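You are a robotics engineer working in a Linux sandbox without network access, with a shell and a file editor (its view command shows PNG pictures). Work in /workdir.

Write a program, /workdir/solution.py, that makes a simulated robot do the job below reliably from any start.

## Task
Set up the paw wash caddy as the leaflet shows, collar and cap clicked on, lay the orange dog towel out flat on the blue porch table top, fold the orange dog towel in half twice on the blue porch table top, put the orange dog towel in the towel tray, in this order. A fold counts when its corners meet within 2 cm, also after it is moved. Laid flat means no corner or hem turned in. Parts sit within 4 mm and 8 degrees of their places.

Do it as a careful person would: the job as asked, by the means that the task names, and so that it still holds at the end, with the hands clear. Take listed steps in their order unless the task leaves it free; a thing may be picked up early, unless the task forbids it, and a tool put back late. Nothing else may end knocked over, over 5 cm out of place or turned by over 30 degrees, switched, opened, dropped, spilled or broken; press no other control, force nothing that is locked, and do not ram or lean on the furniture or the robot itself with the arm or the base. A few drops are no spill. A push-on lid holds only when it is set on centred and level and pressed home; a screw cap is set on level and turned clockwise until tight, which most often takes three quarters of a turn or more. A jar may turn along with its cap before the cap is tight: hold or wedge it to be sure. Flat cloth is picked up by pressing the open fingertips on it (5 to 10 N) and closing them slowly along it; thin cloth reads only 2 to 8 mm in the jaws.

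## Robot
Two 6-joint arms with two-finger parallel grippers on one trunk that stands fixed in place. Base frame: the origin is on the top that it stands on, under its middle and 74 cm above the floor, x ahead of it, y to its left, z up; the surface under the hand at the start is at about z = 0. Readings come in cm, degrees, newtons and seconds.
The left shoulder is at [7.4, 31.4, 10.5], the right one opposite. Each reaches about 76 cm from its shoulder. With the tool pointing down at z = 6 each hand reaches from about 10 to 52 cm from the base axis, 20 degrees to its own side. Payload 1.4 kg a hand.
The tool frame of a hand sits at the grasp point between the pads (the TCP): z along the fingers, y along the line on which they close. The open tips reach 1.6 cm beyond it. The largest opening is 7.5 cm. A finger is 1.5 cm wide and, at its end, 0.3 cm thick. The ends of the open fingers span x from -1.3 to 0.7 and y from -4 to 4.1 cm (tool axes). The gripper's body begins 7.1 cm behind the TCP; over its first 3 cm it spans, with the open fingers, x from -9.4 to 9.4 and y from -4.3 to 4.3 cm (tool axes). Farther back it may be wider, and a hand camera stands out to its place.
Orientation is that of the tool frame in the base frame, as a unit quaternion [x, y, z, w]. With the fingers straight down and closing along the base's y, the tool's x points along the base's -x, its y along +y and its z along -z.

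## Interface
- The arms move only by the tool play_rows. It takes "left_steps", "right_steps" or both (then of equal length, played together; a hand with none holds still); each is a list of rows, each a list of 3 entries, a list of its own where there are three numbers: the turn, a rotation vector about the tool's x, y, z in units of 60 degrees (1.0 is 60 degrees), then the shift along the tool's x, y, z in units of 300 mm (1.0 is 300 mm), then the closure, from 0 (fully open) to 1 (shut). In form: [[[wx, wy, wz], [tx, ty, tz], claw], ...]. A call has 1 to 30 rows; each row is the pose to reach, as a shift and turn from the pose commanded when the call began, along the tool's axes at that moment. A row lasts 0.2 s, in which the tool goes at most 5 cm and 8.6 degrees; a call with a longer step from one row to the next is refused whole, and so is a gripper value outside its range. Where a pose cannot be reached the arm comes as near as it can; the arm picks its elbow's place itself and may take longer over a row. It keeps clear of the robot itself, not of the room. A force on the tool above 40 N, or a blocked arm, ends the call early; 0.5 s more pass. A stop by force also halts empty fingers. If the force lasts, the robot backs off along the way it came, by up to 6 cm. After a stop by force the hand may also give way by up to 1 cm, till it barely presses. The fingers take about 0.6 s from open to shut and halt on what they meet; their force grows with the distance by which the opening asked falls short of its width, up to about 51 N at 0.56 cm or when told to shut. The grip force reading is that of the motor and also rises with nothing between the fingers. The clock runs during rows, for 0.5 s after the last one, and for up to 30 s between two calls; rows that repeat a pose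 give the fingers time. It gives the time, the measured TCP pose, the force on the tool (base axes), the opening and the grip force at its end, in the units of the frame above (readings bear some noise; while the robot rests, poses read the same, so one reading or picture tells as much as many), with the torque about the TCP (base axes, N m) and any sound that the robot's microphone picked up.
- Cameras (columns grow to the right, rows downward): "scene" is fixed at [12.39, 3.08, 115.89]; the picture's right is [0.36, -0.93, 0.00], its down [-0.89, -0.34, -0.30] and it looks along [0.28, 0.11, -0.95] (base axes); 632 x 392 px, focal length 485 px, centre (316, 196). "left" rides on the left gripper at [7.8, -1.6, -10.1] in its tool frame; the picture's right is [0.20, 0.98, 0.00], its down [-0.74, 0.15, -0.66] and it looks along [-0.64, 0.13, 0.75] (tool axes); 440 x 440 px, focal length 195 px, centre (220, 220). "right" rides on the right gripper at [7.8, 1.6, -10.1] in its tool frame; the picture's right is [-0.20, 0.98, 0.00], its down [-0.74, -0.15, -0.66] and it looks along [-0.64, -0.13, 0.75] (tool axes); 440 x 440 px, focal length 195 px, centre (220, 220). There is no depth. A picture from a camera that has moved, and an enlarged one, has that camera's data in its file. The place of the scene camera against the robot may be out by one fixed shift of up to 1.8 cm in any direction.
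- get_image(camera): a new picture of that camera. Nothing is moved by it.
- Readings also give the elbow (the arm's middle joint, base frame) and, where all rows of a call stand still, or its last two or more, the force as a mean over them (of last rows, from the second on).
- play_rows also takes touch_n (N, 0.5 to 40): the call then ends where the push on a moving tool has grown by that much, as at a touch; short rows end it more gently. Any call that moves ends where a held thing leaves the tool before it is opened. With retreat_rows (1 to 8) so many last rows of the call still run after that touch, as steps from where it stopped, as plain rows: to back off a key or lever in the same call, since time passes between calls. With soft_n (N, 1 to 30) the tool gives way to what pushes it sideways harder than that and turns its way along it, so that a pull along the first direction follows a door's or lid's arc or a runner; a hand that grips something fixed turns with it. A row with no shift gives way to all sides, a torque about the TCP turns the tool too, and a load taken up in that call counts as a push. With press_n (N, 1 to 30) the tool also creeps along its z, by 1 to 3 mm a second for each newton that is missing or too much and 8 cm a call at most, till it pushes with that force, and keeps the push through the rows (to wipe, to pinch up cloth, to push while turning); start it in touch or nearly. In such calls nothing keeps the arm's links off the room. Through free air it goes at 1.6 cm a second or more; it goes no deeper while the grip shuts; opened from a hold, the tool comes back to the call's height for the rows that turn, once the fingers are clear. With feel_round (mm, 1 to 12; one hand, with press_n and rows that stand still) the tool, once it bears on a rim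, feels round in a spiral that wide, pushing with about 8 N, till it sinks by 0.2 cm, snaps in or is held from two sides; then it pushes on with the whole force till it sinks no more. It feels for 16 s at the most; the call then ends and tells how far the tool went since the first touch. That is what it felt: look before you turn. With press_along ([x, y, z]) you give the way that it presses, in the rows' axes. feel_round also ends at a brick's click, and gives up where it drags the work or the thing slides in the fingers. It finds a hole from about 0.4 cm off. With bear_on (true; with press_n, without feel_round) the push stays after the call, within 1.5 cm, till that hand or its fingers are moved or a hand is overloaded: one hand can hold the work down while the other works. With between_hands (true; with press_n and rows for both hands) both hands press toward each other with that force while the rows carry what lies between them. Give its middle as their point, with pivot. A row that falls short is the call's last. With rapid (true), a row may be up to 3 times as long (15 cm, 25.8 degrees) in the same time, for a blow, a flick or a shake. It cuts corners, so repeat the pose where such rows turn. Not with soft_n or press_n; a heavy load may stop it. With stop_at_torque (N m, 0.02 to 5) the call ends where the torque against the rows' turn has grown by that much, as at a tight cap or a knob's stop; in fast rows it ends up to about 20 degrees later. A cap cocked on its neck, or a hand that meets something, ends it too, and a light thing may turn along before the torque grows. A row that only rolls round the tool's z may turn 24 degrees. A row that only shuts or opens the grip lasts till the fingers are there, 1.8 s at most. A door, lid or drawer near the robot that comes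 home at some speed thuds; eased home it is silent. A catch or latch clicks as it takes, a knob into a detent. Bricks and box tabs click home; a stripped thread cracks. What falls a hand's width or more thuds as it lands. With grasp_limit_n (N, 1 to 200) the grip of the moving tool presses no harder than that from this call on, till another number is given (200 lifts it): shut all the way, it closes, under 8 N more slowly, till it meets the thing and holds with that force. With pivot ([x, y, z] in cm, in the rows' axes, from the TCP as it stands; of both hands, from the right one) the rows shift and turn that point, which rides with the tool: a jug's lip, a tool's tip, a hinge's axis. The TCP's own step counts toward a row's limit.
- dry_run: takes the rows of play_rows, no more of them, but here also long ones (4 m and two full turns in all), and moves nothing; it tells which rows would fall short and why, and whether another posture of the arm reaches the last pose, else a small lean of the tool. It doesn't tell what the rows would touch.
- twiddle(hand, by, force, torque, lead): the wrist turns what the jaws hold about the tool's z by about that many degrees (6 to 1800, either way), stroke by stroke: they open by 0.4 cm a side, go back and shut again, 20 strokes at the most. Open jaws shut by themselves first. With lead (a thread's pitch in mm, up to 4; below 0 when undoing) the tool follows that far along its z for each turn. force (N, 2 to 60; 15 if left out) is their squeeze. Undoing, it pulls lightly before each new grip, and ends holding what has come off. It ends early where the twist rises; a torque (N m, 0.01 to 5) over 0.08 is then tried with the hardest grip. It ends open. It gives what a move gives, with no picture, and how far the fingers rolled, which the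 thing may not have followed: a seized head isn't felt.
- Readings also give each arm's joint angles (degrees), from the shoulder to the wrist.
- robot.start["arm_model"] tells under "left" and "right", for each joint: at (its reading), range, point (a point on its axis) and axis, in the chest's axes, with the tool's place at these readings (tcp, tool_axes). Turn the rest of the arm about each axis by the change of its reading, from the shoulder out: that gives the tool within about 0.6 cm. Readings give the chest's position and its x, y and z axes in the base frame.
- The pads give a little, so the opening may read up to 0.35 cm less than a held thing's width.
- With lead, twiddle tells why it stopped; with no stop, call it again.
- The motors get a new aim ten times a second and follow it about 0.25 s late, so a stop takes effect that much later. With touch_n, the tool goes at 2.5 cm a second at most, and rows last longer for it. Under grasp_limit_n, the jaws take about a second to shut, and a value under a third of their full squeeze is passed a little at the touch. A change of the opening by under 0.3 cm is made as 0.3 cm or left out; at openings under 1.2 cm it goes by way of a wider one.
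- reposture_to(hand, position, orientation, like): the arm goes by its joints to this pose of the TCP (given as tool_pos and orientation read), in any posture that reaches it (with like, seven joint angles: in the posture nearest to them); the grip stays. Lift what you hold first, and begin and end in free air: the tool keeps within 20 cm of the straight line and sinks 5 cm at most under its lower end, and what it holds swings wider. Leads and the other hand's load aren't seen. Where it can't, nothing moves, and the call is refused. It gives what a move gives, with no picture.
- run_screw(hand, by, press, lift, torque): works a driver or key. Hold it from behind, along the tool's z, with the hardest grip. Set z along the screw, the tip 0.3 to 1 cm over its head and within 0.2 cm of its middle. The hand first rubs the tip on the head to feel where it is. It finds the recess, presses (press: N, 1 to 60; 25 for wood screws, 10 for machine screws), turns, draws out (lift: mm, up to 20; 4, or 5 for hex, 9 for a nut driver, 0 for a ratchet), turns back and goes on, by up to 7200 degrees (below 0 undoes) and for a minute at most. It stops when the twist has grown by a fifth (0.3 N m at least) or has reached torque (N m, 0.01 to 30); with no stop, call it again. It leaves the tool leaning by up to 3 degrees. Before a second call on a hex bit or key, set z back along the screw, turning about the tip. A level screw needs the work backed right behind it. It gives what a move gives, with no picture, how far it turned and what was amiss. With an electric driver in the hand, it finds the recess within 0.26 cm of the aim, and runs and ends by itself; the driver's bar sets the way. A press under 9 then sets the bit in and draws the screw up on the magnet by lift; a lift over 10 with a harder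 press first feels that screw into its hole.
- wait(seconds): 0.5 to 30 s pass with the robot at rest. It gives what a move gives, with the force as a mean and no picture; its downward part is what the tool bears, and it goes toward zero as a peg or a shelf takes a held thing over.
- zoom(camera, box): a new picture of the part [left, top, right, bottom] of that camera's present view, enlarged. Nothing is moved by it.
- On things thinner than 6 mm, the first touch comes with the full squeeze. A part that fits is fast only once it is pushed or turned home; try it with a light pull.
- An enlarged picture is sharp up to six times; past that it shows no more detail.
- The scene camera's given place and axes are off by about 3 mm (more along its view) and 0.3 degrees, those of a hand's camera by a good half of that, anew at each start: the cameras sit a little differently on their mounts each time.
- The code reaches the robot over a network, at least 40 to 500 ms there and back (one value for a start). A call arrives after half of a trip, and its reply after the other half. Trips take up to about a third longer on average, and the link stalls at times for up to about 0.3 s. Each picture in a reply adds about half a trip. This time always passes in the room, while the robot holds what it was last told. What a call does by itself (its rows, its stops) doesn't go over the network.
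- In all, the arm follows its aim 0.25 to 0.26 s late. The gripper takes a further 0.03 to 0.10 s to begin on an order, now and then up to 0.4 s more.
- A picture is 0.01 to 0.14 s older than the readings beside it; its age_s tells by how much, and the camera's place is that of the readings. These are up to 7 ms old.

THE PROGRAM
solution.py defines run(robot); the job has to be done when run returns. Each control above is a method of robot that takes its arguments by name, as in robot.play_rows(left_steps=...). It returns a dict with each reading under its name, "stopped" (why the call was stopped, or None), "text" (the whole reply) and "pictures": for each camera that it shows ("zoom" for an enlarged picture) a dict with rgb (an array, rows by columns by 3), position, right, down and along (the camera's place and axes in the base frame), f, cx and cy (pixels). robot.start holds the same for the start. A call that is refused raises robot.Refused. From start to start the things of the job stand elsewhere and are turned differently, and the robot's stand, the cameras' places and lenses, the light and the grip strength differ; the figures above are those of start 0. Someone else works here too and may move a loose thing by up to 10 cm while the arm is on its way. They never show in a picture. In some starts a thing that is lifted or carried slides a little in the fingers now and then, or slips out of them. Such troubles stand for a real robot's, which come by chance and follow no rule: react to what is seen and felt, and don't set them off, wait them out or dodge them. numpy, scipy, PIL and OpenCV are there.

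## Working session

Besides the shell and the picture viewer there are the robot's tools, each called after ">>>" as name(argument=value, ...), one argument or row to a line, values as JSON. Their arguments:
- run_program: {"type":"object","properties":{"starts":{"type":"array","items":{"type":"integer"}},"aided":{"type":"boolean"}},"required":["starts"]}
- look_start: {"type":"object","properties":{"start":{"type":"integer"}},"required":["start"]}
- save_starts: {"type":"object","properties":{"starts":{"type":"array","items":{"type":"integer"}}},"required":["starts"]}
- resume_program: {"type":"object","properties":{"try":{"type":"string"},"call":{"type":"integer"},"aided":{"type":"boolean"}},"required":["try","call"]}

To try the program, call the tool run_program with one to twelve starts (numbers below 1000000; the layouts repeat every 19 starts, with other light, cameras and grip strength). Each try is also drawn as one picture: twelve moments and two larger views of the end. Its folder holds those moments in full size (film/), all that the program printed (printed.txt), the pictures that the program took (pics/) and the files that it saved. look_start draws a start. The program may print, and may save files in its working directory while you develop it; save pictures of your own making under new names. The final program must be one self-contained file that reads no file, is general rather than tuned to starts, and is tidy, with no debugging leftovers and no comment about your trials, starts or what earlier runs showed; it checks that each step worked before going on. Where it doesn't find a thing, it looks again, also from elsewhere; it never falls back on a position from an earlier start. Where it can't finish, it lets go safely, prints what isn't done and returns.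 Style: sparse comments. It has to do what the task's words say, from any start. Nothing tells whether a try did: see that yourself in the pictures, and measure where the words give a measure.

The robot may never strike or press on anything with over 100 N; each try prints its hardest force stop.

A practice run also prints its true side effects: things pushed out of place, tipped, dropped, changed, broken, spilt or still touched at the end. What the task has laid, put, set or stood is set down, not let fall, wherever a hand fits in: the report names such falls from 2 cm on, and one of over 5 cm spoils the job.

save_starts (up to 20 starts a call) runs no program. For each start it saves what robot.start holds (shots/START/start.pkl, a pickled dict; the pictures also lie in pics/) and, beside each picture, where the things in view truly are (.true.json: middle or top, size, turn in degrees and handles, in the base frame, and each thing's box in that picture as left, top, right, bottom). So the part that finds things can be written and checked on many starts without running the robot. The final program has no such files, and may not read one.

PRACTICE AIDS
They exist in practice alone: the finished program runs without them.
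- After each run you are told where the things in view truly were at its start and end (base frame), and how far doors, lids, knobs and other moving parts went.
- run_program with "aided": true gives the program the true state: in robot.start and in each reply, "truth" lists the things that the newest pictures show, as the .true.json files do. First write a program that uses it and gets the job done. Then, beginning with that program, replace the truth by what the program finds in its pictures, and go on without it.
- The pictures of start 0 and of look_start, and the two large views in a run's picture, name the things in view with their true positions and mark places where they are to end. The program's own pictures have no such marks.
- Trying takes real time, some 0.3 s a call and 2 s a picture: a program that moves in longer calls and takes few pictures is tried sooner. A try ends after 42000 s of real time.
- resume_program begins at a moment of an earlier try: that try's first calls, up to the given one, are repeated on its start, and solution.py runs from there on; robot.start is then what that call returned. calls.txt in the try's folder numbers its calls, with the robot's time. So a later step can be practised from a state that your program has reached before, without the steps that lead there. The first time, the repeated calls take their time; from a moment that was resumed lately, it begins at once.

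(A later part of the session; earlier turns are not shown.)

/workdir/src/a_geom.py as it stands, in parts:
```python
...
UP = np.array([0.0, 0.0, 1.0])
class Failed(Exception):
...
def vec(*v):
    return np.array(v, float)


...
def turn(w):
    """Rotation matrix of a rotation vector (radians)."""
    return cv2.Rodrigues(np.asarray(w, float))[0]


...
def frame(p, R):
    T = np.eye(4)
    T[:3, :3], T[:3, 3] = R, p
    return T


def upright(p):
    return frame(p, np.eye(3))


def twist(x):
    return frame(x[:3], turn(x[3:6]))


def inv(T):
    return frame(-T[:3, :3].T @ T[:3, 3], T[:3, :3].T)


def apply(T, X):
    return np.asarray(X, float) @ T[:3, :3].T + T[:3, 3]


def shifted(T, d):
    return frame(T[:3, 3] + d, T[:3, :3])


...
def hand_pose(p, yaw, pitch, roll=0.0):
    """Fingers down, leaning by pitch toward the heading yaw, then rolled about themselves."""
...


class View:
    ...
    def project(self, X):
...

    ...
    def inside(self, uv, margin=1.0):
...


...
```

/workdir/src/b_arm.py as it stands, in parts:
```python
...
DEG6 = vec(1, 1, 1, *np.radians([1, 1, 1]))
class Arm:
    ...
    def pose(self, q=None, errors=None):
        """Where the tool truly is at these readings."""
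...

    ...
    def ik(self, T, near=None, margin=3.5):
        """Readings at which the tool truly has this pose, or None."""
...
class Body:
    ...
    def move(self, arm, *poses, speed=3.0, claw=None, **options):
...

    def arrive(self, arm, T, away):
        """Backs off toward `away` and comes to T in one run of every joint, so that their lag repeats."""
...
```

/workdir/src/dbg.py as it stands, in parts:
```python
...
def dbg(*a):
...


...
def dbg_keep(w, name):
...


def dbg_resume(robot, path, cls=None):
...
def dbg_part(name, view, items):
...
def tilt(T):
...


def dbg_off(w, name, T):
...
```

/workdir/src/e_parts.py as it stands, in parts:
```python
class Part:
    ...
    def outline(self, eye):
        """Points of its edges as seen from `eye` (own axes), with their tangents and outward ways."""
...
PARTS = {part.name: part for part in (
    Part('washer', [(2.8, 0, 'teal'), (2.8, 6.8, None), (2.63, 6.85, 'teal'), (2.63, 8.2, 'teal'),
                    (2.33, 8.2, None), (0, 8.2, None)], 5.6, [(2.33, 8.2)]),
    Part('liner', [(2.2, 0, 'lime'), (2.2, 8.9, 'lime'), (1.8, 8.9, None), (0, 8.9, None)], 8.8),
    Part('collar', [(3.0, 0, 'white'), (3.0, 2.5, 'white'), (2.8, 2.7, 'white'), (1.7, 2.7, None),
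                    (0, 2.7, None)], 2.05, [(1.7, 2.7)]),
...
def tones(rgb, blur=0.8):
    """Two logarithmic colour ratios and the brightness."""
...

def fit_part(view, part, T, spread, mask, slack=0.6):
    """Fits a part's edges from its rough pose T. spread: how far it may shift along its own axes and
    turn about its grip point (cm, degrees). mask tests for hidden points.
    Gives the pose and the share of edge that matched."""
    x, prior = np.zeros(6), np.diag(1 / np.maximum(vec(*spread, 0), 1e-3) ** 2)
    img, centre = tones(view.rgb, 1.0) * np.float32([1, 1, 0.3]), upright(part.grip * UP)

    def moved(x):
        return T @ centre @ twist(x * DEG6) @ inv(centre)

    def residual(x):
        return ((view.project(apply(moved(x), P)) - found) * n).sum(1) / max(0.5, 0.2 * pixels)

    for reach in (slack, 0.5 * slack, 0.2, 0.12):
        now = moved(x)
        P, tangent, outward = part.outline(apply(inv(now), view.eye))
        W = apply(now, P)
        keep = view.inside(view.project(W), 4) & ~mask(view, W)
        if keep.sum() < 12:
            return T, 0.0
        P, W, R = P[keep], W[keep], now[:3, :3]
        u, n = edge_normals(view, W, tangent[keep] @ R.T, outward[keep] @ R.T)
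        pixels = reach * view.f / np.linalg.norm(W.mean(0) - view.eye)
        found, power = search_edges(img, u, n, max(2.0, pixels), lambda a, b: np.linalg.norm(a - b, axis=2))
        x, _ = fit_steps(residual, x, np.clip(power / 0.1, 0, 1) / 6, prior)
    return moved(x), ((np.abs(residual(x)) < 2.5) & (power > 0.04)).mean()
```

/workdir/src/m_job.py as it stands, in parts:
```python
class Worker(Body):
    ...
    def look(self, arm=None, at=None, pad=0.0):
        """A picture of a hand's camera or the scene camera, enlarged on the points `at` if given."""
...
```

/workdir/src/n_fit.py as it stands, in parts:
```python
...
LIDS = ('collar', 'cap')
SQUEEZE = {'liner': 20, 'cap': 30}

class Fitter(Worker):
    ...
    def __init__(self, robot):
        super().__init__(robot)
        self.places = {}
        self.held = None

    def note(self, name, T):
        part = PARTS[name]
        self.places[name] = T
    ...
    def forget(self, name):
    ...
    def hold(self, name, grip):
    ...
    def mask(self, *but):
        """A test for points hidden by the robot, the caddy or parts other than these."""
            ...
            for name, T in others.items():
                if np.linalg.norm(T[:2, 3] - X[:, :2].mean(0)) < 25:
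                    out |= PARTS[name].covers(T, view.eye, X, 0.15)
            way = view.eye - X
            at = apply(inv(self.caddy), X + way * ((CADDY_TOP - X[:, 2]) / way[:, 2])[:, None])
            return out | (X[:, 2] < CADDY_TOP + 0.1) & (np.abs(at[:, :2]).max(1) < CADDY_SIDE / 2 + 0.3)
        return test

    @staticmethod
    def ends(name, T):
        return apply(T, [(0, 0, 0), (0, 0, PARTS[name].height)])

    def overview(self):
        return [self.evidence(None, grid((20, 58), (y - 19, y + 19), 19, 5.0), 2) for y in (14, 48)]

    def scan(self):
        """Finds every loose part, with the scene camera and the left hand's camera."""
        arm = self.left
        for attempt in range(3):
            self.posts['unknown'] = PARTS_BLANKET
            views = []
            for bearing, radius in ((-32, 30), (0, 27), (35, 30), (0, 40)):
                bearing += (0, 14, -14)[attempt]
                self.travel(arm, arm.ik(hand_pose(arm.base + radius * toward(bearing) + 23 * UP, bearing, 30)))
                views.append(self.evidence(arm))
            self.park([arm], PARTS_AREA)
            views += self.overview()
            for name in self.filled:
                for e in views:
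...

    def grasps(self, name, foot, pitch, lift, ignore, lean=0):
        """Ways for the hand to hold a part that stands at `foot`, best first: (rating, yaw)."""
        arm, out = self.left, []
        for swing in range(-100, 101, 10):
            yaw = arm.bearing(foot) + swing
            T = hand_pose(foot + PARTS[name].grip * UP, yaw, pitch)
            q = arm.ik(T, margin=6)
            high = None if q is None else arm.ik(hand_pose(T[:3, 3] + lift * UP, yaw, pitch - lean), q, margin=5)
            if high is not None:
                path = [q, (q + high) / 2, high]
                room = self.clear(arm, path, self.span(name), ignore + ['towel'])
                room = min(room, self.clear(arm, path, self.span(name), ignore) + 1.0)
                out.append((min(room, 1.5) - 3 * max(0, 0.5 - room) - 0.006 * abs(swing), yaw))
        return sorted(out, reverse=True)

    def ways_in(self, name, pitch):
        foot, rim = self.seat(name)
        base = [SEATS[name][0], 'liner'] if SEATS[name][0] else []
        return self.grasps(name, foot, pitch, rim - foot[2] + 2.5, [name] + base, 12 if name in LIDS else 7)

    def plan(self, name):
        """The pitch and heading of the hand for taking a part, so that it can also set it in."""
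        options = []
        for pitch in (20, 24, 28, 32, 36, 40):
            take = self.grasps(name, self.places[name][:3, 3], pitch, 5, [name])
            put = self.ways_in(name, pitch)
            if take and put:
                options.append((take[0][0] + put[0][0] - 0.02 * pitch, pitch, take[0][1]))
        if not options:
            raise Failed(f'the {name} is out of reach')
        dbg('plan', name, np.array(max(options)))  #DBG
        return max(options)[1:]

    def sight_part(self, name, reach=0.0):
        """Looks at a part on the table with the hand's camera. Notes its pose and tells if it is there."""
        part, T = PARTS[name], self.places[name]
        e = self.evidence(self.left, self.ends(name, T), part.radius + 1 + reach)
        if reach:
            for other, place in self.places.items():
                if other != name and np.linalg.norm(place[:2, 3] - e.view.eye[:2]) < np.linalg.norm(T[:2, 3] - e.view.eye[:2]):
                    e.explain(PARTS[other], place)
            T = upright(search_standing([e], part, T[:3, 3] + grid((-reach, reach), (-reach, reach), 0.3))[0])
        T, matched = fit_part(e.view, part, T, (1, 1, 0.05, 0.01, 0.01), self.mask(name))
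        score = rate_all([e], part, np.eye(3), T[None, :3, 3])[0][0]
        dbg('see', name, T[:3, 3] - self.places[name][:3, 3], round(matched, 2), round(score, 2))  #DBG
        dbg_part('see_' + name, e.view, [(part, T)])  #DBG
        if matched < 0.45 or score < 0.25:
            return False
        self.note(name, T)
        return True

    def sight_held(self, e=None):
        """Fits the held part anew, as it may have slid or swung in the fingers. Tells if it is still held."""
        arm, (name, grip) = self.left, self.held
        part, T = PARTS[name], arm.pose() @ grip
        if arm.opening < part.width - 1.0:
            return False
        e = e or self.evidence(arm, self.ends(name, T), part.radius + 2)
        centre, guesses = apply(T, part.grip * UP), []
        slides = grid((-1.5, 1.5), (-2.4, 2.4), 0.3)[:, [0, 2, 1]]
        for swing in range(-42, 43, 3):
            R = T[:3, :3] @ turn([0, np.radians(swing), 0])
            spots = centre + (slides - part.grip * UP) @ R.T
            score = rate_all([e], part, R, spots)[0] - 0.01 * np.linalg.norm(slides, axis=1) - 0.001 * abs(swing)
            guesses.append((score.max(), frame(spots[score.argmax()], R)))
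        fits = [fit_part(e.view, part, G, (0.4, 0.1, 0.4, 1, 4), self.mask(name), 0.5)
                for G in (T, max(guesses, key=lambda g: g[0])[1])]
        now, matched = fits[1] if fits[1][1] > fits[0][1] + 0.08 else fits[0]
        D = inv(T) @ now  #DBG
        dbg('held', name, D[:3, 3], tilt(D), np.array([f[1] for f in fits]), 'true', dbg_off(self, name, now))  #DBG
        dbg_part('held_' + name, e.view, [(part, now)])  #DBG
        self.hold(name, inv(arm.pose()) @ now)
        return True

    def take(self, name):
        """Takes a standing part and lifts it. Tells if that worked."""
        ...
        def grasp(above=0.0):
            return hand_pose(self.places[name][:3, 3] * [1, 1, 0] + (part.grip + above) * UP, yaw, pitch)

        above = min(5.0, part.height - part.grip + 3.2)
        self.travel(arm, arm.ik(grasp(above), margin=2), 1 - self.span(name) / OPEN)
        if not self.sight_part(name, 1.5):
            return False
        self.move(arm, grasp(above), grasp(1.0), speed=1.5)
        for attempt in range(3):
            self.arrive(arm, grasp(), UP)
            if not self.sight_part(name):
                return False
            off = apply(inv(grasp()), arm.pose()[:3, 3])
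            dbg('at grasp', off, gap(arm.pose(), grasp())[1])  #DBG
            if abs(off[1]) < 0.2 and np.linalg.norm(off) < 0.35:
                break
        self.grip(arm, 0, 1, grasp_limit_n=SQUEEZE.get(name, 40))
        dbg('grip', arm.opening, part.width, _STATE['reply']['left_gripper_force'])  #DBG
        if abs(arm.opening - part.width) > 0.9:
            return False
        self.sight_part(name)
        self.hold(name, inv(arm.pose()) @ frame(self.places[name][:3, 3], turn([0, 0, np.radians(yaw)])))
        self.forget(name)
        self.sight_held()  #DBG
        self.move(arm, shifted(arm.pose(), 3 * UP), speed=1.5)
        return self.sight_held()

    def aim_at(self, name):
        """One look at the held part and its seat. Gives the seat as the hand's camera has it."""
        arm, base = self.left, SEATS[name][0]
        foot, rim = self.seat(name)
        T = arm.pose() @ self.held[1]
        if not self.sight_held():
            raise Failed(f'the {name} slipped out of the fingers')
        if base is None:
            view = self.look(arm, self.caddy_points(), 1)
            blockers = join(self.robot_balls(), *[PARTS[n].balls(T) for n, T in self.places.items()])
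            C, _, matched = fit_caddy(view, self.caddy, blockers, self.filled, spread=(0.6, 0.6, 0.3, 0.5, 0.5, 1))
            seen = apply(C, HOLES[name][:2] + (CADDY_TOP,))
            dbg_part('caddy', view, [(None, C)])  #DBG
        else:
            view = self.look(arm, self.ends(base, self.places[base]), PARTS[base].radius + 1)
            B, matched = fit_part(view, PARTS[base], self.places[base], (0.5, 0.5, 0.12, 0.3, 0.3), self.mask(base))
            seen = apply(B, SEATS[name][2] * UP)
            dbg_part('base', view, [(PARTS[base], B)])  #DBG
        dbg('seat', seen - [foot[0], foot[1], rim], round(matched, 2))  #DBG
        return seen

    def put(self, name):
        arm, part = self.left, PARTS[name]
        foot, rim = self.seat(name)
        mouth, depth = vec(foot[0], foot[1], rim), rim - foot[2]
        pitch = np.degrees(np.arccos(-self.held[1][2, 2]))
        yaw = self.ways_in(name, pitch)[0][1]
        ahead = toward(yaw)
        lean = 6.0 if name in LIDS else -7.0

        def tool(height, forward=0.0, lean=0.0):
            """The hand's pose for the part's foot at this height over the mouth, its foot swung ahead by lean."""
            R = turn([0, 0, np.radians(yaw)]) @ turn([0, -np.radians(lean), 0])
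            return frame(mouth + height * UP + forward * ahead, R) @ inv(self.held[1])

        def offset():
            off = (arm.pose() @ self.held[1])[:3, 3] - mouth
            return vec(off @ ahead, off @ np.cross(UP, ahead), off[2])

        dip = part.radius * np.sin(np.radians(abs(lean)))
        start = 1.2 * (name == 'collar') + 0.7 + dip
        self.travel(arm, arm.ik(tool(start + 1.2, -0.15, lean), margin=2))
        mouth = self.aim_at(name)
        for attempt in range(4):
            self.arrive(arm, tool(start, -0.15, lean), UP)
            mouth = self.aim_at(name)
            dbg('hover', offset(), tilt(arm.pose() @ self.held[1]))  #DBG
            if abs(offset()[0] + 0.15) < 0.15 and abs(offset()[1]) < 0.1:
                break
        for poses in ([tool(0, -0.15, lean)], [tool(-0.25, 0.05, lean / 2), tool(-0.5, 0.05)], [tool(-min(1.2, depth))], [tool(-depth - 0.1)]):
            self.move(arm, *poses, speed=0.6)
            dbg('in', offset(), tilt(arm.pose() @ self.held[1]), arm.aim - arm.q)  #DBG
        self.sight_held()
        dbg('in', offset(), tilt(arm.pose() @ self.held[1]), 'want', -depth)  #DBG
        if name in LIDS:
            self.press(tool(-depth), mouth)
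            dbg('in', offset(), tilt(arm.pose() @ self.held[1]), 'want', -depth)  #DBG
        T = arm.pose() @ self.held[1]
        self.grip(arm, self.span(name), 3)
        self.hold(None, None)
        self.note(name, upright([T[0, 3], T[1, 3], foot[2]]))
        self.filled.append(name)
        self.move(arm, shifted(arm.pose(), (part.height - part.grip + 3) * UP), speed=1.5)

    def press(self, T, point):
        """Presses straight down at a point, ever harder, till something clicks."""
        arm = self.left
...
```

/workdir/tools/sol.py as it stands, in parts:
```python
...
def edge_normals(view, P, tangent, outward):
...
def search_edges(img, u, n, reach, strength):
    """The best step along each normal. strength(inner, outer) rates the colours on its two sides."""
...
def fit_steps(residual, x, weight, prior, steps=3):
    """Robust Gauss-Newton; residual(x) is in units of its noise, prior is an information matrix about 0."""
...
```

```bash
cd /workdir && sed -n '/scan/,$p' $(ls -d runs/* | tail -1)/log.txt | grep -v travel | sed 's/  */ /g; s/ t=[0-9]* r=[0-9]*//' | cut -c1-170
```

```text
[41] scan washer [26.28 12.55 0. ] 0.88
[41] scan liner [24.93 32.12 0. ] 0.92
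[41] scan collar [54.43 45.98 0. ] 0.96
[41] scan soap [32.25 33.37 0. ] 0.78
[41] scan brush [46.5 17.55 0. ] 0.77
[41] scan balm [37.95 16.87 0. ] 0.67
[41] scan cap [41.43 59.35 0. ] 0.93
[41] plan washer [ 2.52 24. -40.72]
[43] see washer [ 0.22 -0.09 0.01] 0.86 0.85
[46] see washer [0.09 0. 0.07] 0.71 0.84
[46] at grasp [ 0.08 -0.14 0.08] 0.2833391394079278
[47] grip 5.49 5.6 36.0
[48] see washer [-0.08 -0.02 0.06] 0.79 0.82
[49] held washer [0.09 0. 0. ] [-2.6 -0.17] [0.77 0.63] true [-0.25 0.01 0.14]
[51] held washer [ 0.05 0.02 -0.18] [1.47 0.44] [0.73 0.72] true [ 0.15 -0.23 0.04]
[53] held washer [-0.11 -0.03 -0. ] [0.65 0.32] [0.7 0.75] true [-0.05 0.16 0.04]
[54] seat [-0.2 0.1 0.17] 0.93
[56] held washer [ 0. -0.04 0. ] [-0. 0.21] [0.68 0.71] true [-0.13 0.16 0.03]
[57] seat [-0.26 0.09 0.17] 0.9
[57] hover [-0.19 0.11 0.5 ] [7.87 0.55]
[59] held washer [-0. 0.01 -0. ] [-0.06 -0.09] [0.68 0.69] true [-0.09 0.09 0.06]
[60] seat [-0.23 -0.03 0.18] 0.95
[60] hover [-0.21 0.18 0.91] [7.08 0.33]
[62] held washer [-0. 0.02 -0. ] [ 0.05 -0.22] [0.7 0.68] true [-0.03 0.07 0.05]
[63] seat [-0.23 0.02 0.17] 0.91
[63] hover [-0.25 0.02 0.91] [6.92 0.38]
[64] in [-0.15 -0.07 0.38] [6.8 0.43] [-0.15 -1.4 0.29 -0.7 -0.66 0.45]
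[65] in [ 0.04 -0.13 -0.37] [0.41 0.36] [-0.04 -2.1 0.96 -1.29 -0.28 0.31]
[66] in [ 0.03 -0.05 -1.09] [0.42 0.22] [-0. -2.17 1.04 -1.3 0.63 0.03]
[67] in [ 0.16 -0.06 -2.14] [-0.01 -0.06] [-0.06 -1.82 1.17 -1.33 0.34 -0.46]
[68] held washer [-0.3 0.01 0.07] [ 0.47 -0.44] [0.72 0.56] true [-0.37 0.05 0.1 ]
[68] in [-0.14 -0.05 -2.07] [ 0.5 -0.47] want -2.5
[70] plan liner [ 2.1 36. 36.41]
[72] see liner [ 0.2 0.04 -0. ] 0.7 0.83
[75] see liner [-0.05 0.02 0.07] 0.78 0.83
[75] at grasp [-0.67 -0.22 -0.76] 1.4206762300986682
[77] see liner [-0.02 -0.02 0.04] 0.81 0.83
[77] at grasp [-0.06 -0.1 0.15] 0.47077715068439313
[78] grip 4.0 4.4 14.6
[79] see liner [ 0.16 0.09 -0.05] 0.48 0.8
[80] held liner [ 0.14 0.05 -0.19] [ 2.74 -0.52] [0.57 0.57] true [ 0.33 0.38 -0.18]
[82] held liner [ 0.19 0.04 -0.06] [-0.84 -0.22] [0.66 0.6 ] true [ 0.6 0.48 -0.21]
[84] held liner [0.33 0.13 0.09] [-2.12 -0.29] [0.78 0.78] true [ 0.97 -0.09 -0.22]
[85] seat [0.19 0.21 0.02] 0.35
[87] held liner [-0. -0.01 -0.03] [0.33 0.08] [0.74 0.77] true [ 0.9 -0.19 -0.21]
[88] seat [0.13 0.15 0.07] 0.6
[88] hover [-0.33 0.09 -0.27] [ 8.13 -3.21]
[90] held liner [ 0.02 -0. 0.01] [-0.26 0.02] [0.81 0.82] true [ 0.87 -0.21 -0.21]
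[91] seat [0.18 0.15 0.07] 0.77
[91] hover [-0.32 -0.04 1. ] [ 6.44 -3.07]
[93] held liner [ 0.08 0. -0.02] [-0.75 -0.02] [0.76 0.76] true [ 0.83 -0.21 -0.21]
[94] seat [0.31 0.1 0.18] 0.71
[94] hover [-0.12 0.07 0.88] [ 5.26 -2.79]
[95] in [-0.17 -0.03 0.37] [ 5.76 -2.9 ] [ 0.19 1.11 0.15 -0.48 0.66 0.04]
[96] in [-0.01 -0.34 -0.38] [0.36 0.38] [-0.25 -1.85 1.2 -1.57 -0.69 -0.27]
[97] in [ 0.15 -0.19 -0.35] [-0.7 0.17] [-0.27 -1.26 1.61 -1.5 0.69 -0.52]
[98] in [ 4.55 1.12 -2.31] [-11.29 1.27] [-0.52 3.77 2.86 4.95 3.33 -1.27]
[99] held liner [-0.81 -0.36 0.27] [1.8 1.51] [0.46 0.51] true [ 2.17 -0.7 -0.74]
[99] in [ 3.69 0.78 -2.21] [-9. 1.78] want -7.8999999999999995
[101] plan collar [ 2.36 32. 18.26]
[103] see collar [-0.5 -0.04 0.14] 0.87 0.74
[106] see collar [0.01 0.41 0.01] 0.26 0.2
```

```bash
cd /workdir/runs/012_start2 && python3 ../../tools/mont.py ../../v/a.png 4 1 d0048* d0062* d0068* d0079* d0080* d0093* d0094* d0099*
```

```text
(no output)
```

View /workdir/v/a.png

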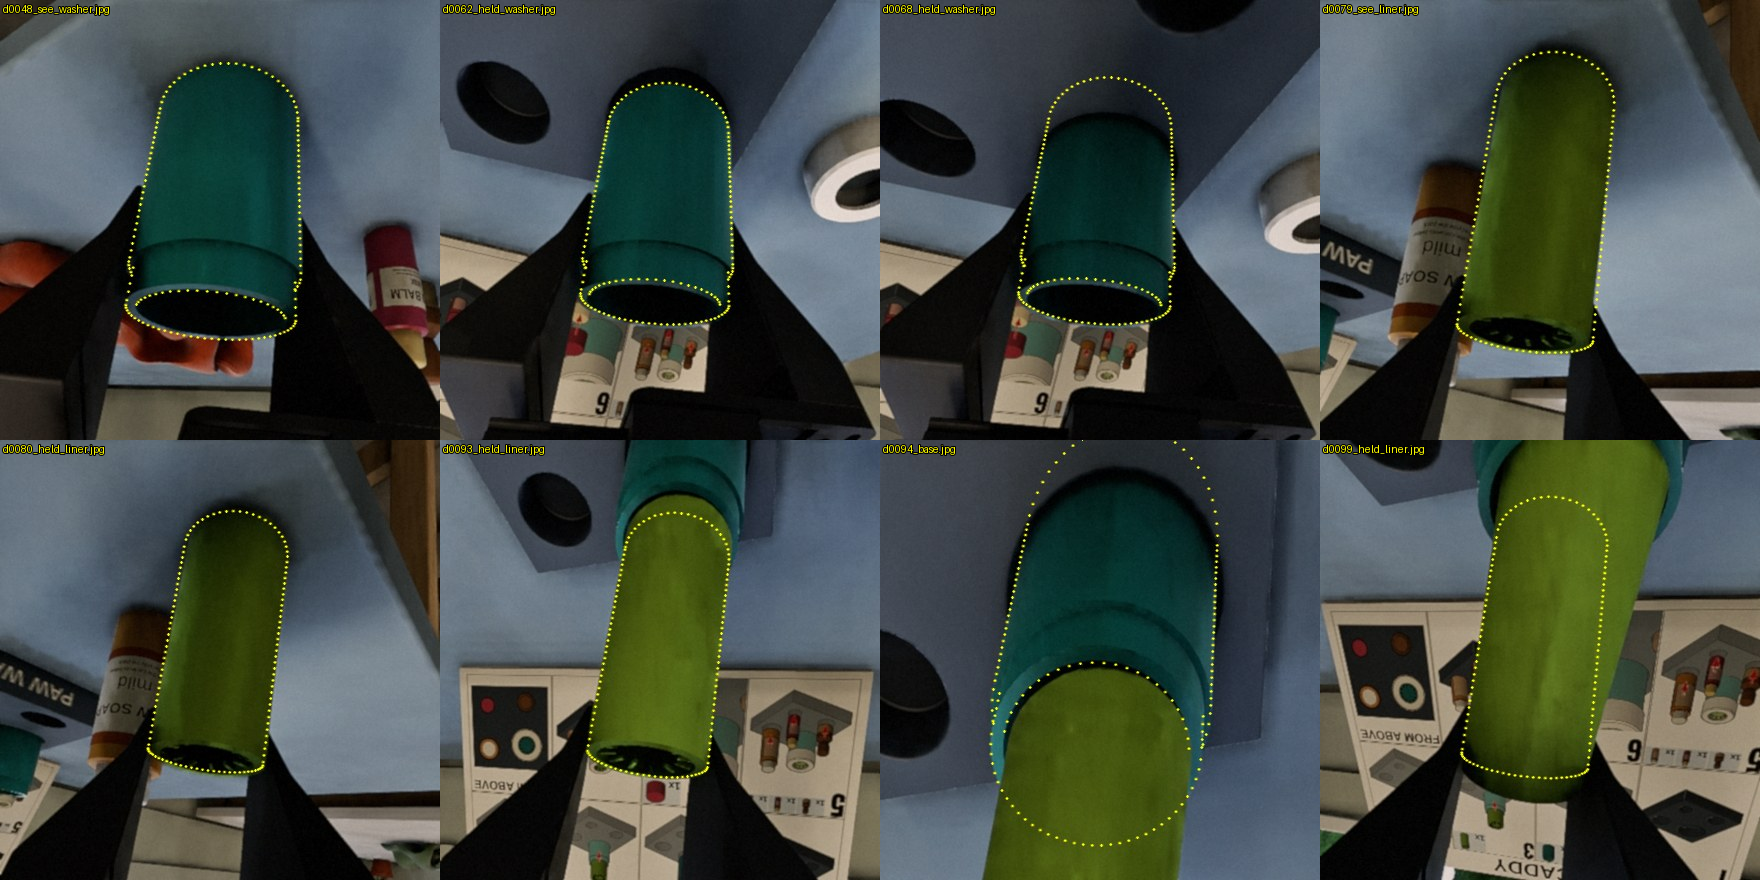

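```bash
cd /workdir && python3 - <<'E'
p='src/e_parts.py'; s=open(p).read()
a=s.index("def fit_part(")
s=s[:a]+'''def fit_part(view, part, T, spread, mask, slack=0.6, squash=0.0):
    """Fits a part's edges from its rough pose T. spread: how far it may shift along its own axes (cm), tilt
    about its grip point (degrees) and be squashed along its y (percent). mask tests for hidden points.
    Gives the pose, the share of edge that matched and the squash."""
    x, prior = np.zeros(6), np.diag(1 / np.maximum(spread, 1e-3) ** 2)
    img, centre = tones(view.rgb, 1.0) * np.float32([1, 1, 0.3]), upright(part.grip * UP)

    def moved(x):
        return T @ centre @ twist(x * DEG6 * [1, 1, 1, 1, 1, 0]) @ inv(centre)

    def shaped(x):
        return moved(x) @ np.diag([1, 1 - (squash + x[5]) / 100, 1, 1])

    def residual(x):
        return ((view.project(apply(shaped(x), P)) - found) * n).sum(1) / max(0.5, 0.2 * pixels)

    for reach in (slack, 0.5 * slack, 0.2, 0.12):
        now = shaped(x)
        P, tangent, outward = part.outline(apply(np.linalg.inv(now), view.eye))
        W = apply(now, P)
        keep = view.inside(view.project(W), 4) & ~mask(view, W)
        if keep.sum() < 12:
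            return T, 0.0, squash
        P, W, R = P[keep], W[keep], now[:3, :3]
        u, n = edge_normals(view, W, tangent[keep] @ R.T, outward[keep] @ R.T)
        pixels = reach * view.f / np.linalg.norm(W.mean(0) - view.eye)
        found, power = search_edges(img, u, n, max(2.0, pixels), lambda a, b: np.linalg.norm(a - b, axis=2))
        x, _ = fit_steps(residual, x, np.clip(power / 0.1, 0, 1) / 6, prior)
    return moved(x), ((np.abs(residual(x)) < 2.5) & (power > 0.04)).mean(), squash + x[5]
'''
open(p,'w').write(s)
p='src/n_fit.py'; s=open(p).read()
s=s.replace("SQUEEZE = {'liner': 20, 'cap': 30}","SQUEEZE = {'liner': 7, 'cap': 30}")
s=s.replace("        self.held = None\n\n","        self.held = None\n        self.squash = 0.0\n\n",1)
s=s.replace("T, matched = fit_part(e.view, part, T, (1, 1, 0.05, 0.01, 0.01), self.mask(name))","T, matched, _ = fit_part(e.view, part, T, (1, 1, 0.05, 0, 0, 0), self.mask(name))")
s=s.replace("""        fits = [fit_part(e.view, part, G, (0.4, 0.1, 0.4, 1, 4), self.mask(name), 0.5)
                for G in (T, max(guesses, key=lambda g: g[0])[1])]
        now, matched = fits[1] if fits[1][1] > fits[0][1] + 0.08 else fits[0]
""","""        mask, slid = self.mask(name), max(guesses, key=lambda g: g[0])[1]
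        fits = [fit_part(e.view, part, G, (play, 0.03, play, 0.3, 3, 0), mask, 0.5, self.squash)
                for G, play in ((T, 0.03), (T, 0.4), (slid, 0.4))]
        now = fits[np.argmax([f[1] for f in fits] - vec(0, 0.06, 0.08))][0]
""")
s=s.replace("""        self.sight_part(name)
        self.hold(name, inv(arm.pose()) @ frame(self.places[name][:3, 3], turn([0, 0, np.radians(yaw)])))
        self.forget(name)
        self.sight_held()  #DBG
""","""        T = frame(self.places[name][:3, 3], turn([0, 0, np.radians(yaw)]))
        view = self.look(arm, self.ends(name, T), part.radius + 1)
        T, matched, self.squash = fit_part(view, part, T, (0.5, 0.5, 0.06, 0.7, 0.7, 4 if name in SQUEEZE else 1), self.mask(name))
        dbg('gripped', T[:3, 3] - self.places[name][:3, 3], tilt(T), round(matched, 2), round(self.squash, 1), dbg_off(self, name, T))  #DBG
        dbg_part('gripped_' + name, view, [(part, T)])  #DBG
        self.hold(name, inv(arm.pose()) @ T)
        self.forget(name)
""")
s=s.replace("B, matched = fit_part(view, PARTS[base], self.places[base], (0.5, 0.5, 0.12, 0.3, 0.3), self.mask(base))","B, matched, _ = fit_part(view, PARTS[base], self.places[base], (0.5, 0.5, 0.1, 0.3, 0.3, 0), self.mask(base))")
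s=s.replace("""        self.sight_held()
        dbg('in', offset(), tilt(arm.pose() @ self.held[1]), 'want', -depth)  #DBG
        if name in LIDS:""","""            if offset()[2] > (poses[-1] @ self.held[1])[2, 3] - mouth[2] + 0.7:
                self.sight_held()
                raise Failed('stuck')
        self.sight_held()
        dbg('in', offset(), tilt(arm.pose() @ self.held[1]), 'want', -depth)  #DBG
        if name in LIDS:""")
s=s.replace("[tool(-depth - 0.1)])","[tool(-depth - 0.2)])")
open(p,'w').write(s)
E
ls runs/012_start2/ck*; cat > /tmp/exp.py <<'E'
def run(robot):
    w=dbg_resume(robot,'012_start2/ck_washer_70.pkl')
    for n in ['liner','collar','soap','brush','balm','cap']:
        if not w.take(n): print('take failed',n); return
        dbg_keep(w,'took'+n); w.put(n); dbg_keep(w,n)
E
python3 tools/build.py /tmp/exp.py
cat > tools/log.sh <<'E'
#!/bin/bash
# usage: log.sh [run dir or empty for last] [from pattern]
d=${1:-$(ls -d /workdir/runs/* | tail -1)}
sed -n "/${2:-.}/,\$p" $d/log.txt | grep -v -E "travel|sight " | sed 's/  */ /g; s/ t=[0-9]* r=[0-9]*//; s/\[ /[/g; s/ \]/]/g' | cut -c1-180
E
chmod +x tools/log.sh
```

```text
runs/012_start2/ck_liner_101.pkl
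runs/012_start2/ck_ready_41.pkl
runs/012_start2/ck_tookliner_82.pkl
runs/012_start2/ck_tookwasher_51.pkl
runs/012_start2/ck_washer_70.pkl
1433 lines
```

>>> resume_program(
  try="012_start2",
  call=70,
  aided=true,
)

```text
start 2: the program crashed; ended at 144 s after 30 calls; force stops 0; side effects: pw liner is still touched; picture: runs/013_start2/film.png
truly, at the start (base frame, cm): paw washer middle [25.9, 12.1, 4.1], turned 2.0 degrees; paw soap middle [31.5, 32.7, 5.0], turned 131.0 degrees; paw balm stick middle [37.3, 16.5, 3.8], turned 30.0 degrees; mud brush middle [45.9, 17.1, 3.5], turned 145.0 degrees; bristle liner middle [24.3, 31.6, 4.5], turned 85.0 degrees; splash collar middle [53.5, 45.2, 1.4], turned 125.0 degrees; balm cap middle [40.5, 58.3, 1.1], turned -74.0 degrees; orange dog towel middle [39.3, -4.0, 2.3], its own corners [[42.2, -6.6, 0.4], [51.3, -1.4, 0.3], [44.8, -5.9, 2.0], [25.8, -17.2, 1.2]], 27% lying open; blue porch table top top [57.5, 0.0, 0.0], turned -180.0 degrees; tray top [40.0, -35.0, 0.4], turned -90.0 degrees; towel tray middle [40.0, -35.0, 1.5], turned -90.0 degrees; paw wash caddy middle [50.0, 29.5, 1.5], turned -90.0 degrees
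truly, at the end (base frame, cm): paw washer middle [53.0, 32.8, 4.6], turned 47.0 degrees; paw soap middle [31.5, 32.7, 5.0], turned 131.0 degrees; paw balm stick middle [37.3, 16.5, 3.8], turned 30.0 degrees; mud brush middle [45.9, 17.1, 3.5], turned 145.0 degrees; bristle liner middle [53.0, 32.7, 13.0], turned 50.0 degrees; splash collar middle [53.5, 45.2, 1.4], turned 125.0 degrees; balm cap middle [40.5, 58.3, 1.1], turned -74.0 degrees; orange dog towel middle [39.3, -4.0, 2.3], its own corners [[42.2, -6.6, 0.4], [51.3, -1.4, 0.3], [44.8, -5.9, 2.0], [25.8, -17.2, 1.2]], 27% lying open; blue porch table top top [57.5, 0.0, 0.0], turned -180.0 degrees; tray top [40.0, -35.0, 0.4], turned -90.0 degrees; paw wash caddy middle [50.0, 29.5, 1.5], turned -90.0 degrees; towel tray middle [40.0, -35.0, 1.5], turned -90.0 degrees; leaflet middle [81.0, 24.6, 13.3], turned -97.0 degrees
Traceback (most recent call last):
  File "solution.py", line 1432, in run
    dbg_keep(w,'took'+n); w.put(n); dbg_keep(w,n)
                          ~~~~~^^^
  File "solution.py", line 1397, in put
    raise Failed('stuck')
<run_path>.Failed: stuck
```

```bash
cd /workdir && tools/log.sh
```

```text
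[70] plan liner [2.1 36. 36.41]
[72] see liner [0.17 0.03 0.] 0.76 0.83
[75] see liner [-0. -0.01 0.08] 0.81 0.83
[75] at grasp [-0.63 -0.17 -0.73] 1.53309461120211
[77] see liner [-0.04 -0.01 0.03] 0.81 0.83
[77] at grasp [-0.07 -0.11 0.11] 0.29560782873330305
[78] grip 4.15 4.4 5.8
[79] gripped [0.03 0.05 0.01] [0.7 -1.] 0.87 1.3 [-0.02 0.02 0.07]
[81] held liner [0.07 -0. -0.02] [-0.47 -0.05] [0.85 0.86 0.87] true [0.27 0.03 0.11]
[83] held liner [-0.12 0.03 -0.] [0.76 -0.06] [0.75 0.77 0.79] true [0.06 0.23 0.]
[84] seat [0.17 0.2 0.11] 0.79
[86] held liner [-0.02 -0. 0.] [0.15 0.04] [0.81 0.84 0.85] true [0.02 0.16 0.08]
[87] seat [0.12 0.16 0.03] 0.84
[87] hover [-0.49 0. -0.05] [8.9 0.59]
[89] held liner [-0.01 -0.01 -0.] [0.11 0.09] [0.83 0.84 0.84] true [0.07 0.21 0.08]
[90] seat [0.1 0.09 -0.06] 0.66
[90] hover [0.05 0.09 1.12] [6.85 0.57]
[92] held liner [-0.01 -0.01 -0.] [0.08 0.07] [0.78 0.84 0.79] true [0.08 0.17 0.03]
[93] seat [0.25 0.15 0.16] 0.78
[93] hover [-0.33 0. 0.65] [7.31 0.66]
[95] held liner [0.01 -0.01 -0.] [-0.01 0.11] [0.77 0.76 0.77] true [0.02 0.13 0.13]
[96] seat [0.29 0.13 0.16] 0.76
[96] hover [-0.19 0.09 0.96] [6.93 0.42]
[97] in [-0.13 -0.07 -0.02] [7.12 0.53] [-0.01 -2.27 1.36 -1.35 -0.8 0.05]
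[98] in [-0. -0.03 -0.1] [-0.1 0.25] [-0.01 -1.86 1.61 -1.78 -0.5 0.11]
[99] in [0.53 -0.1 -0.22] [-1.83 0.03] [0.06 -1.07 1.05 -0.27 0.61 0.06]
[100] held liner [-0.61 0.02 0.01] [3.97 -0.09] [0.8 0.81 0.81] true [0.08 0.14 0.08]
```

```bash
cd /workdir/runs/013_start2 && ls film | tr '\n' ' ' && python3 ../../tools/mont.py ../../v/a.png 3 1 d0079* d0096* d0100*
```

```text
00_0s.png 01_13s.png 02_24s.png 03_37s.png 04_50s.png 05_68s.png 06_74s.png 07_88s.png 08_99s.png 09_114s.png 10_131s.png 11_144s.png 
```

View /workdir/v/a.png

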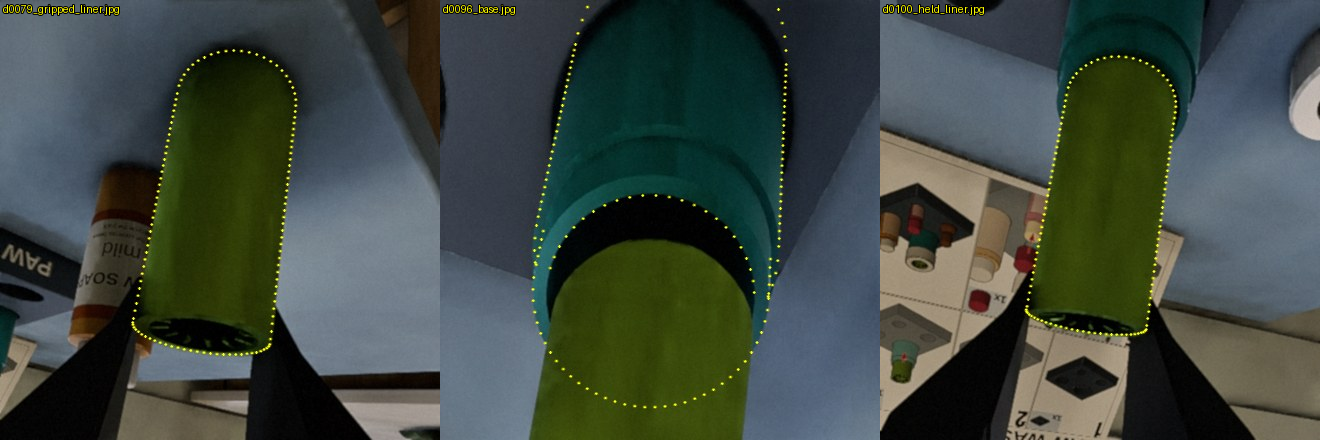

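```bash
cd /workdir && python3 - <<'E'
p='src/n_fit.py'; s=open(p).read()
s=s.replace("SQUEEZE = {'liner': 7, 'cap': 30}","SQUEEZE = {'liner': 11, 'cap': 30}\nLEAN = {'collar': 8.0, 'cap': 5.0}")
s=s.replace("""            T = hand_pose(foot + PARTS[name].grip * UP, yaw, pitch)
            q = arm.ik(T, margin=6)
            high = None if q is None else arm.ik(hand_pose(T[:3, 3] + lift * UP, yaw, pitch - lean), q, margin=5)
""","""            grip = self.grip_pose(name, pitch)
            q = arm.ik(self.stance(foot, yaw) @ grip, margin=6 + 12 * (lean > 0))
            high = None if q is None else arm.ik(self.stance(foot + lift * UP, yaw, lean) @ grip, q, margin=5)
""")
s=s.replace("""    def grasps(self""","""    @staticmethod
    def stance(foot, yaw, lean=0.0):
        \"\"\"The pose of a part that faces along yaw, with its foot swung ahead by lean.\"\"\"
        return frame(foot, turn([0, 0, np.radians(yaw)]) @ turn([0, -np.radians(lean), 0]))

    @staticmethod
    def grip_pose(name, pitch):
        \"\"\"The hand's pose in the axes of the part; the pads' lowest corners come to lie by its axis.\"\"\"
        part, t = PARTS[name], np.radians(pitch)
        back = 0.8 * (1.6 * np.sin(t) - 0.5 * np.cos(t))
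        return hand_pose(vec(-back, 0, part.grip), 0, pitch)

    def grasps(self""")
s=s.replace("12 if name in LIDS else 7)","LEAN.get(name, -11.0))")
s=s.replace("rim - foot[2] + 2.5,","rim - foot[2] + 2.0,")
s=s.replace("(20, 24, 28, 32, 36, 40)","(20, 24, 28, 32, 36, 40, 44)")
s=s.replace("return hand_pose(self.places[name][:3, 3] * [1, 1, 0] + (part.grip + above) * UP, yaw, pitch)","return self.stance(self.places[name][:3, 3] * [1, 1, 0] + above * UP, yaw) @ self.grip_pose(name, pitch)")
s=s.replace("T = frame(self.places[name][:3, 3], turn([0, 0, np.radians(yaw)]))","T = self.stance(self.places[name][:3, 3], yaw)")
s=s.replace("        lean = 6.0 if name in LIDS else -7.0\n","        lean = LEAN.get(name, -11.0)\n")
s=s.replace("""            R = turn([0, 0, np.radians(yaw)]) @ turn([0, -np.radians(lean), 0])
            return frame(mouth + height * UP + forward * ahead, R) @ inv(self.held[1])
""","""            return self.stance(mouth + height * UP + forward * ahead, yaw, lean) @ inv(self.held[1])
""")
a=s.index("        mouth = self.aim_at(name)\n        for attempt"); b=s.index("        if name in LIDS:\n            self.press")
s=s[:a]+'''        mouth = self.aim_at(name)
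        for attempt in range(4):
            for _ in range(4):
                self.arrive(arm, tool(start, -0.12, lean), UP)
                mouth = self.aim_at(name)
                dbg('hover', offset(), tilt(arm.pose() @ self.held[1]))  #DBG
                if abs(offset()[0] + 0.12) < 0.15 and abs(offset()[1]) < 0.1:
                    break
            inside = min(1.5, depth - 0.2)
            for poses in ([tool(dip, -0.12, lean), tool(-dip - 0.2, 0.15, lean)], [tool(-inside, 0.1, 0.3 * lean * (name not in LIDS))]):
                self.move(arm, *poses, speed=0.6)
                dbg('in', offset(), tilt(arm.pose() @ self.held[1]), arm.aim - arm.q)  #DBG
            self.sight_held()
            dbg('entered?', offset(), tilt(arm.pose() @ self.held[1]))  #DBG
            if offset()[2] < -0.55 * inside:
                break
            self.move(arm, shifted(arm.pose(), (start + 0.5 - offset()[2]) * UP), speed=1.0)
        else:
            raise Failed(f'the {name} does not go in')
        low = -depth - 0.2 + 1.3 * (name == 'liner')
        self.move(arm, tool(max(low, -inside - 1)), tool(low), speed=0.8)
        self.sight_held()
        dbg('in', offset(), tilt(arm.pose() @ self.held[1]), 'want', low)  #DBG
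'''+s[b:]
open(p,'w').write(s)
E
sed -i 's/(0, 8.9, None)\], 8.8)/(0, 8.9, None)], 8.3)/' src/e_parts.py; python3 tools/build.py /tmp/exp.py
```

```text
1453 lines
```

>>> resume_program(
  try="012_start2",
  call=70,
  aided=true,
)

```text
start 2: the program ran to its end; ended at 383 s after 204 calls; force stops 0; side effects: none; picture: runs/014_start2/film.png
truly, at the start (base frame, cm): paw washer middle [25.9, 12.1, 4.1], turned 2.0 degrees; paw soap middle [31.5, 32.7, 5.0], turned 131.0 degrees; paw balm stick middle [37.3, 16.5, 3.8], turned 30.0 degrees; mud brush middle [45.9, 17.1, 3.5], turned 145.0 degrees; bristle liner middle [24.3, 31.6, 4.5], turned 85.0 degrees; splash collar middle [53.5, 45.2, 1.4], turned 125.0 degrees; balm cap middle [40.5, 58.3, 1.1], turned -74.0 degrees; orange dog towel middle [39.3, -4.0, 2.3], its own corners [[42.2, -6.6, 0.4], [51.3, -1.4, 0.3], [44.8, -5.9, 2.0], [25.8, -17.2, 1.2]], 27% lying open; blue porch table top top [57.5, 0.0, 0.0], turned -180.0 degrees; tray top [40.0, -35.0, 0.4], turned -90.0 degrees; towel tray middle [40.0, -35.0, 1.5], turned -90.0 degrees; paw wash caddy middle [50.0, 29.5, 1.5], turned -90.0 degrees
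truly, at the end (base frame, cm): paw washer middle [53.1, 32.8, 4.6], turned 42.0 degrees; paw soap middle [54.1, 25.2, 5.5], turned 119.0 degrees; paw balm stick middle [46.1, 25.2, 4.3], turned 47.0 degrees; splash collar middle [53.1, 32.8, 8.9], turned 110.0 degrees; balm cap middle [46.1, 25.2, 7.5], turned -120.0 degrees; orange dog towel middle [39.3, -4.0, 2.3], its own corners [[42.2, -6.6, 0.4], [51.3, -1.4, 0.3], [44.8, -5.9, 2.0], [25.8, -17.2, 1.2]], 27% lying open; blue porch table top top [57.5, 0.0, 0.0], turned -180.0 degrees; tray top [40.0, -35.0, 0.4], turned -90.0 degrees; paw wash caddy middle [50.0, 29.5, 1.5], turned -90.0 degrees; towel tray middle [40.0, -35.0, 1.5], turned -90.0 degrees; leaflet middle [81.0, 24.6, 13.3], turned -97.0 degrees
```

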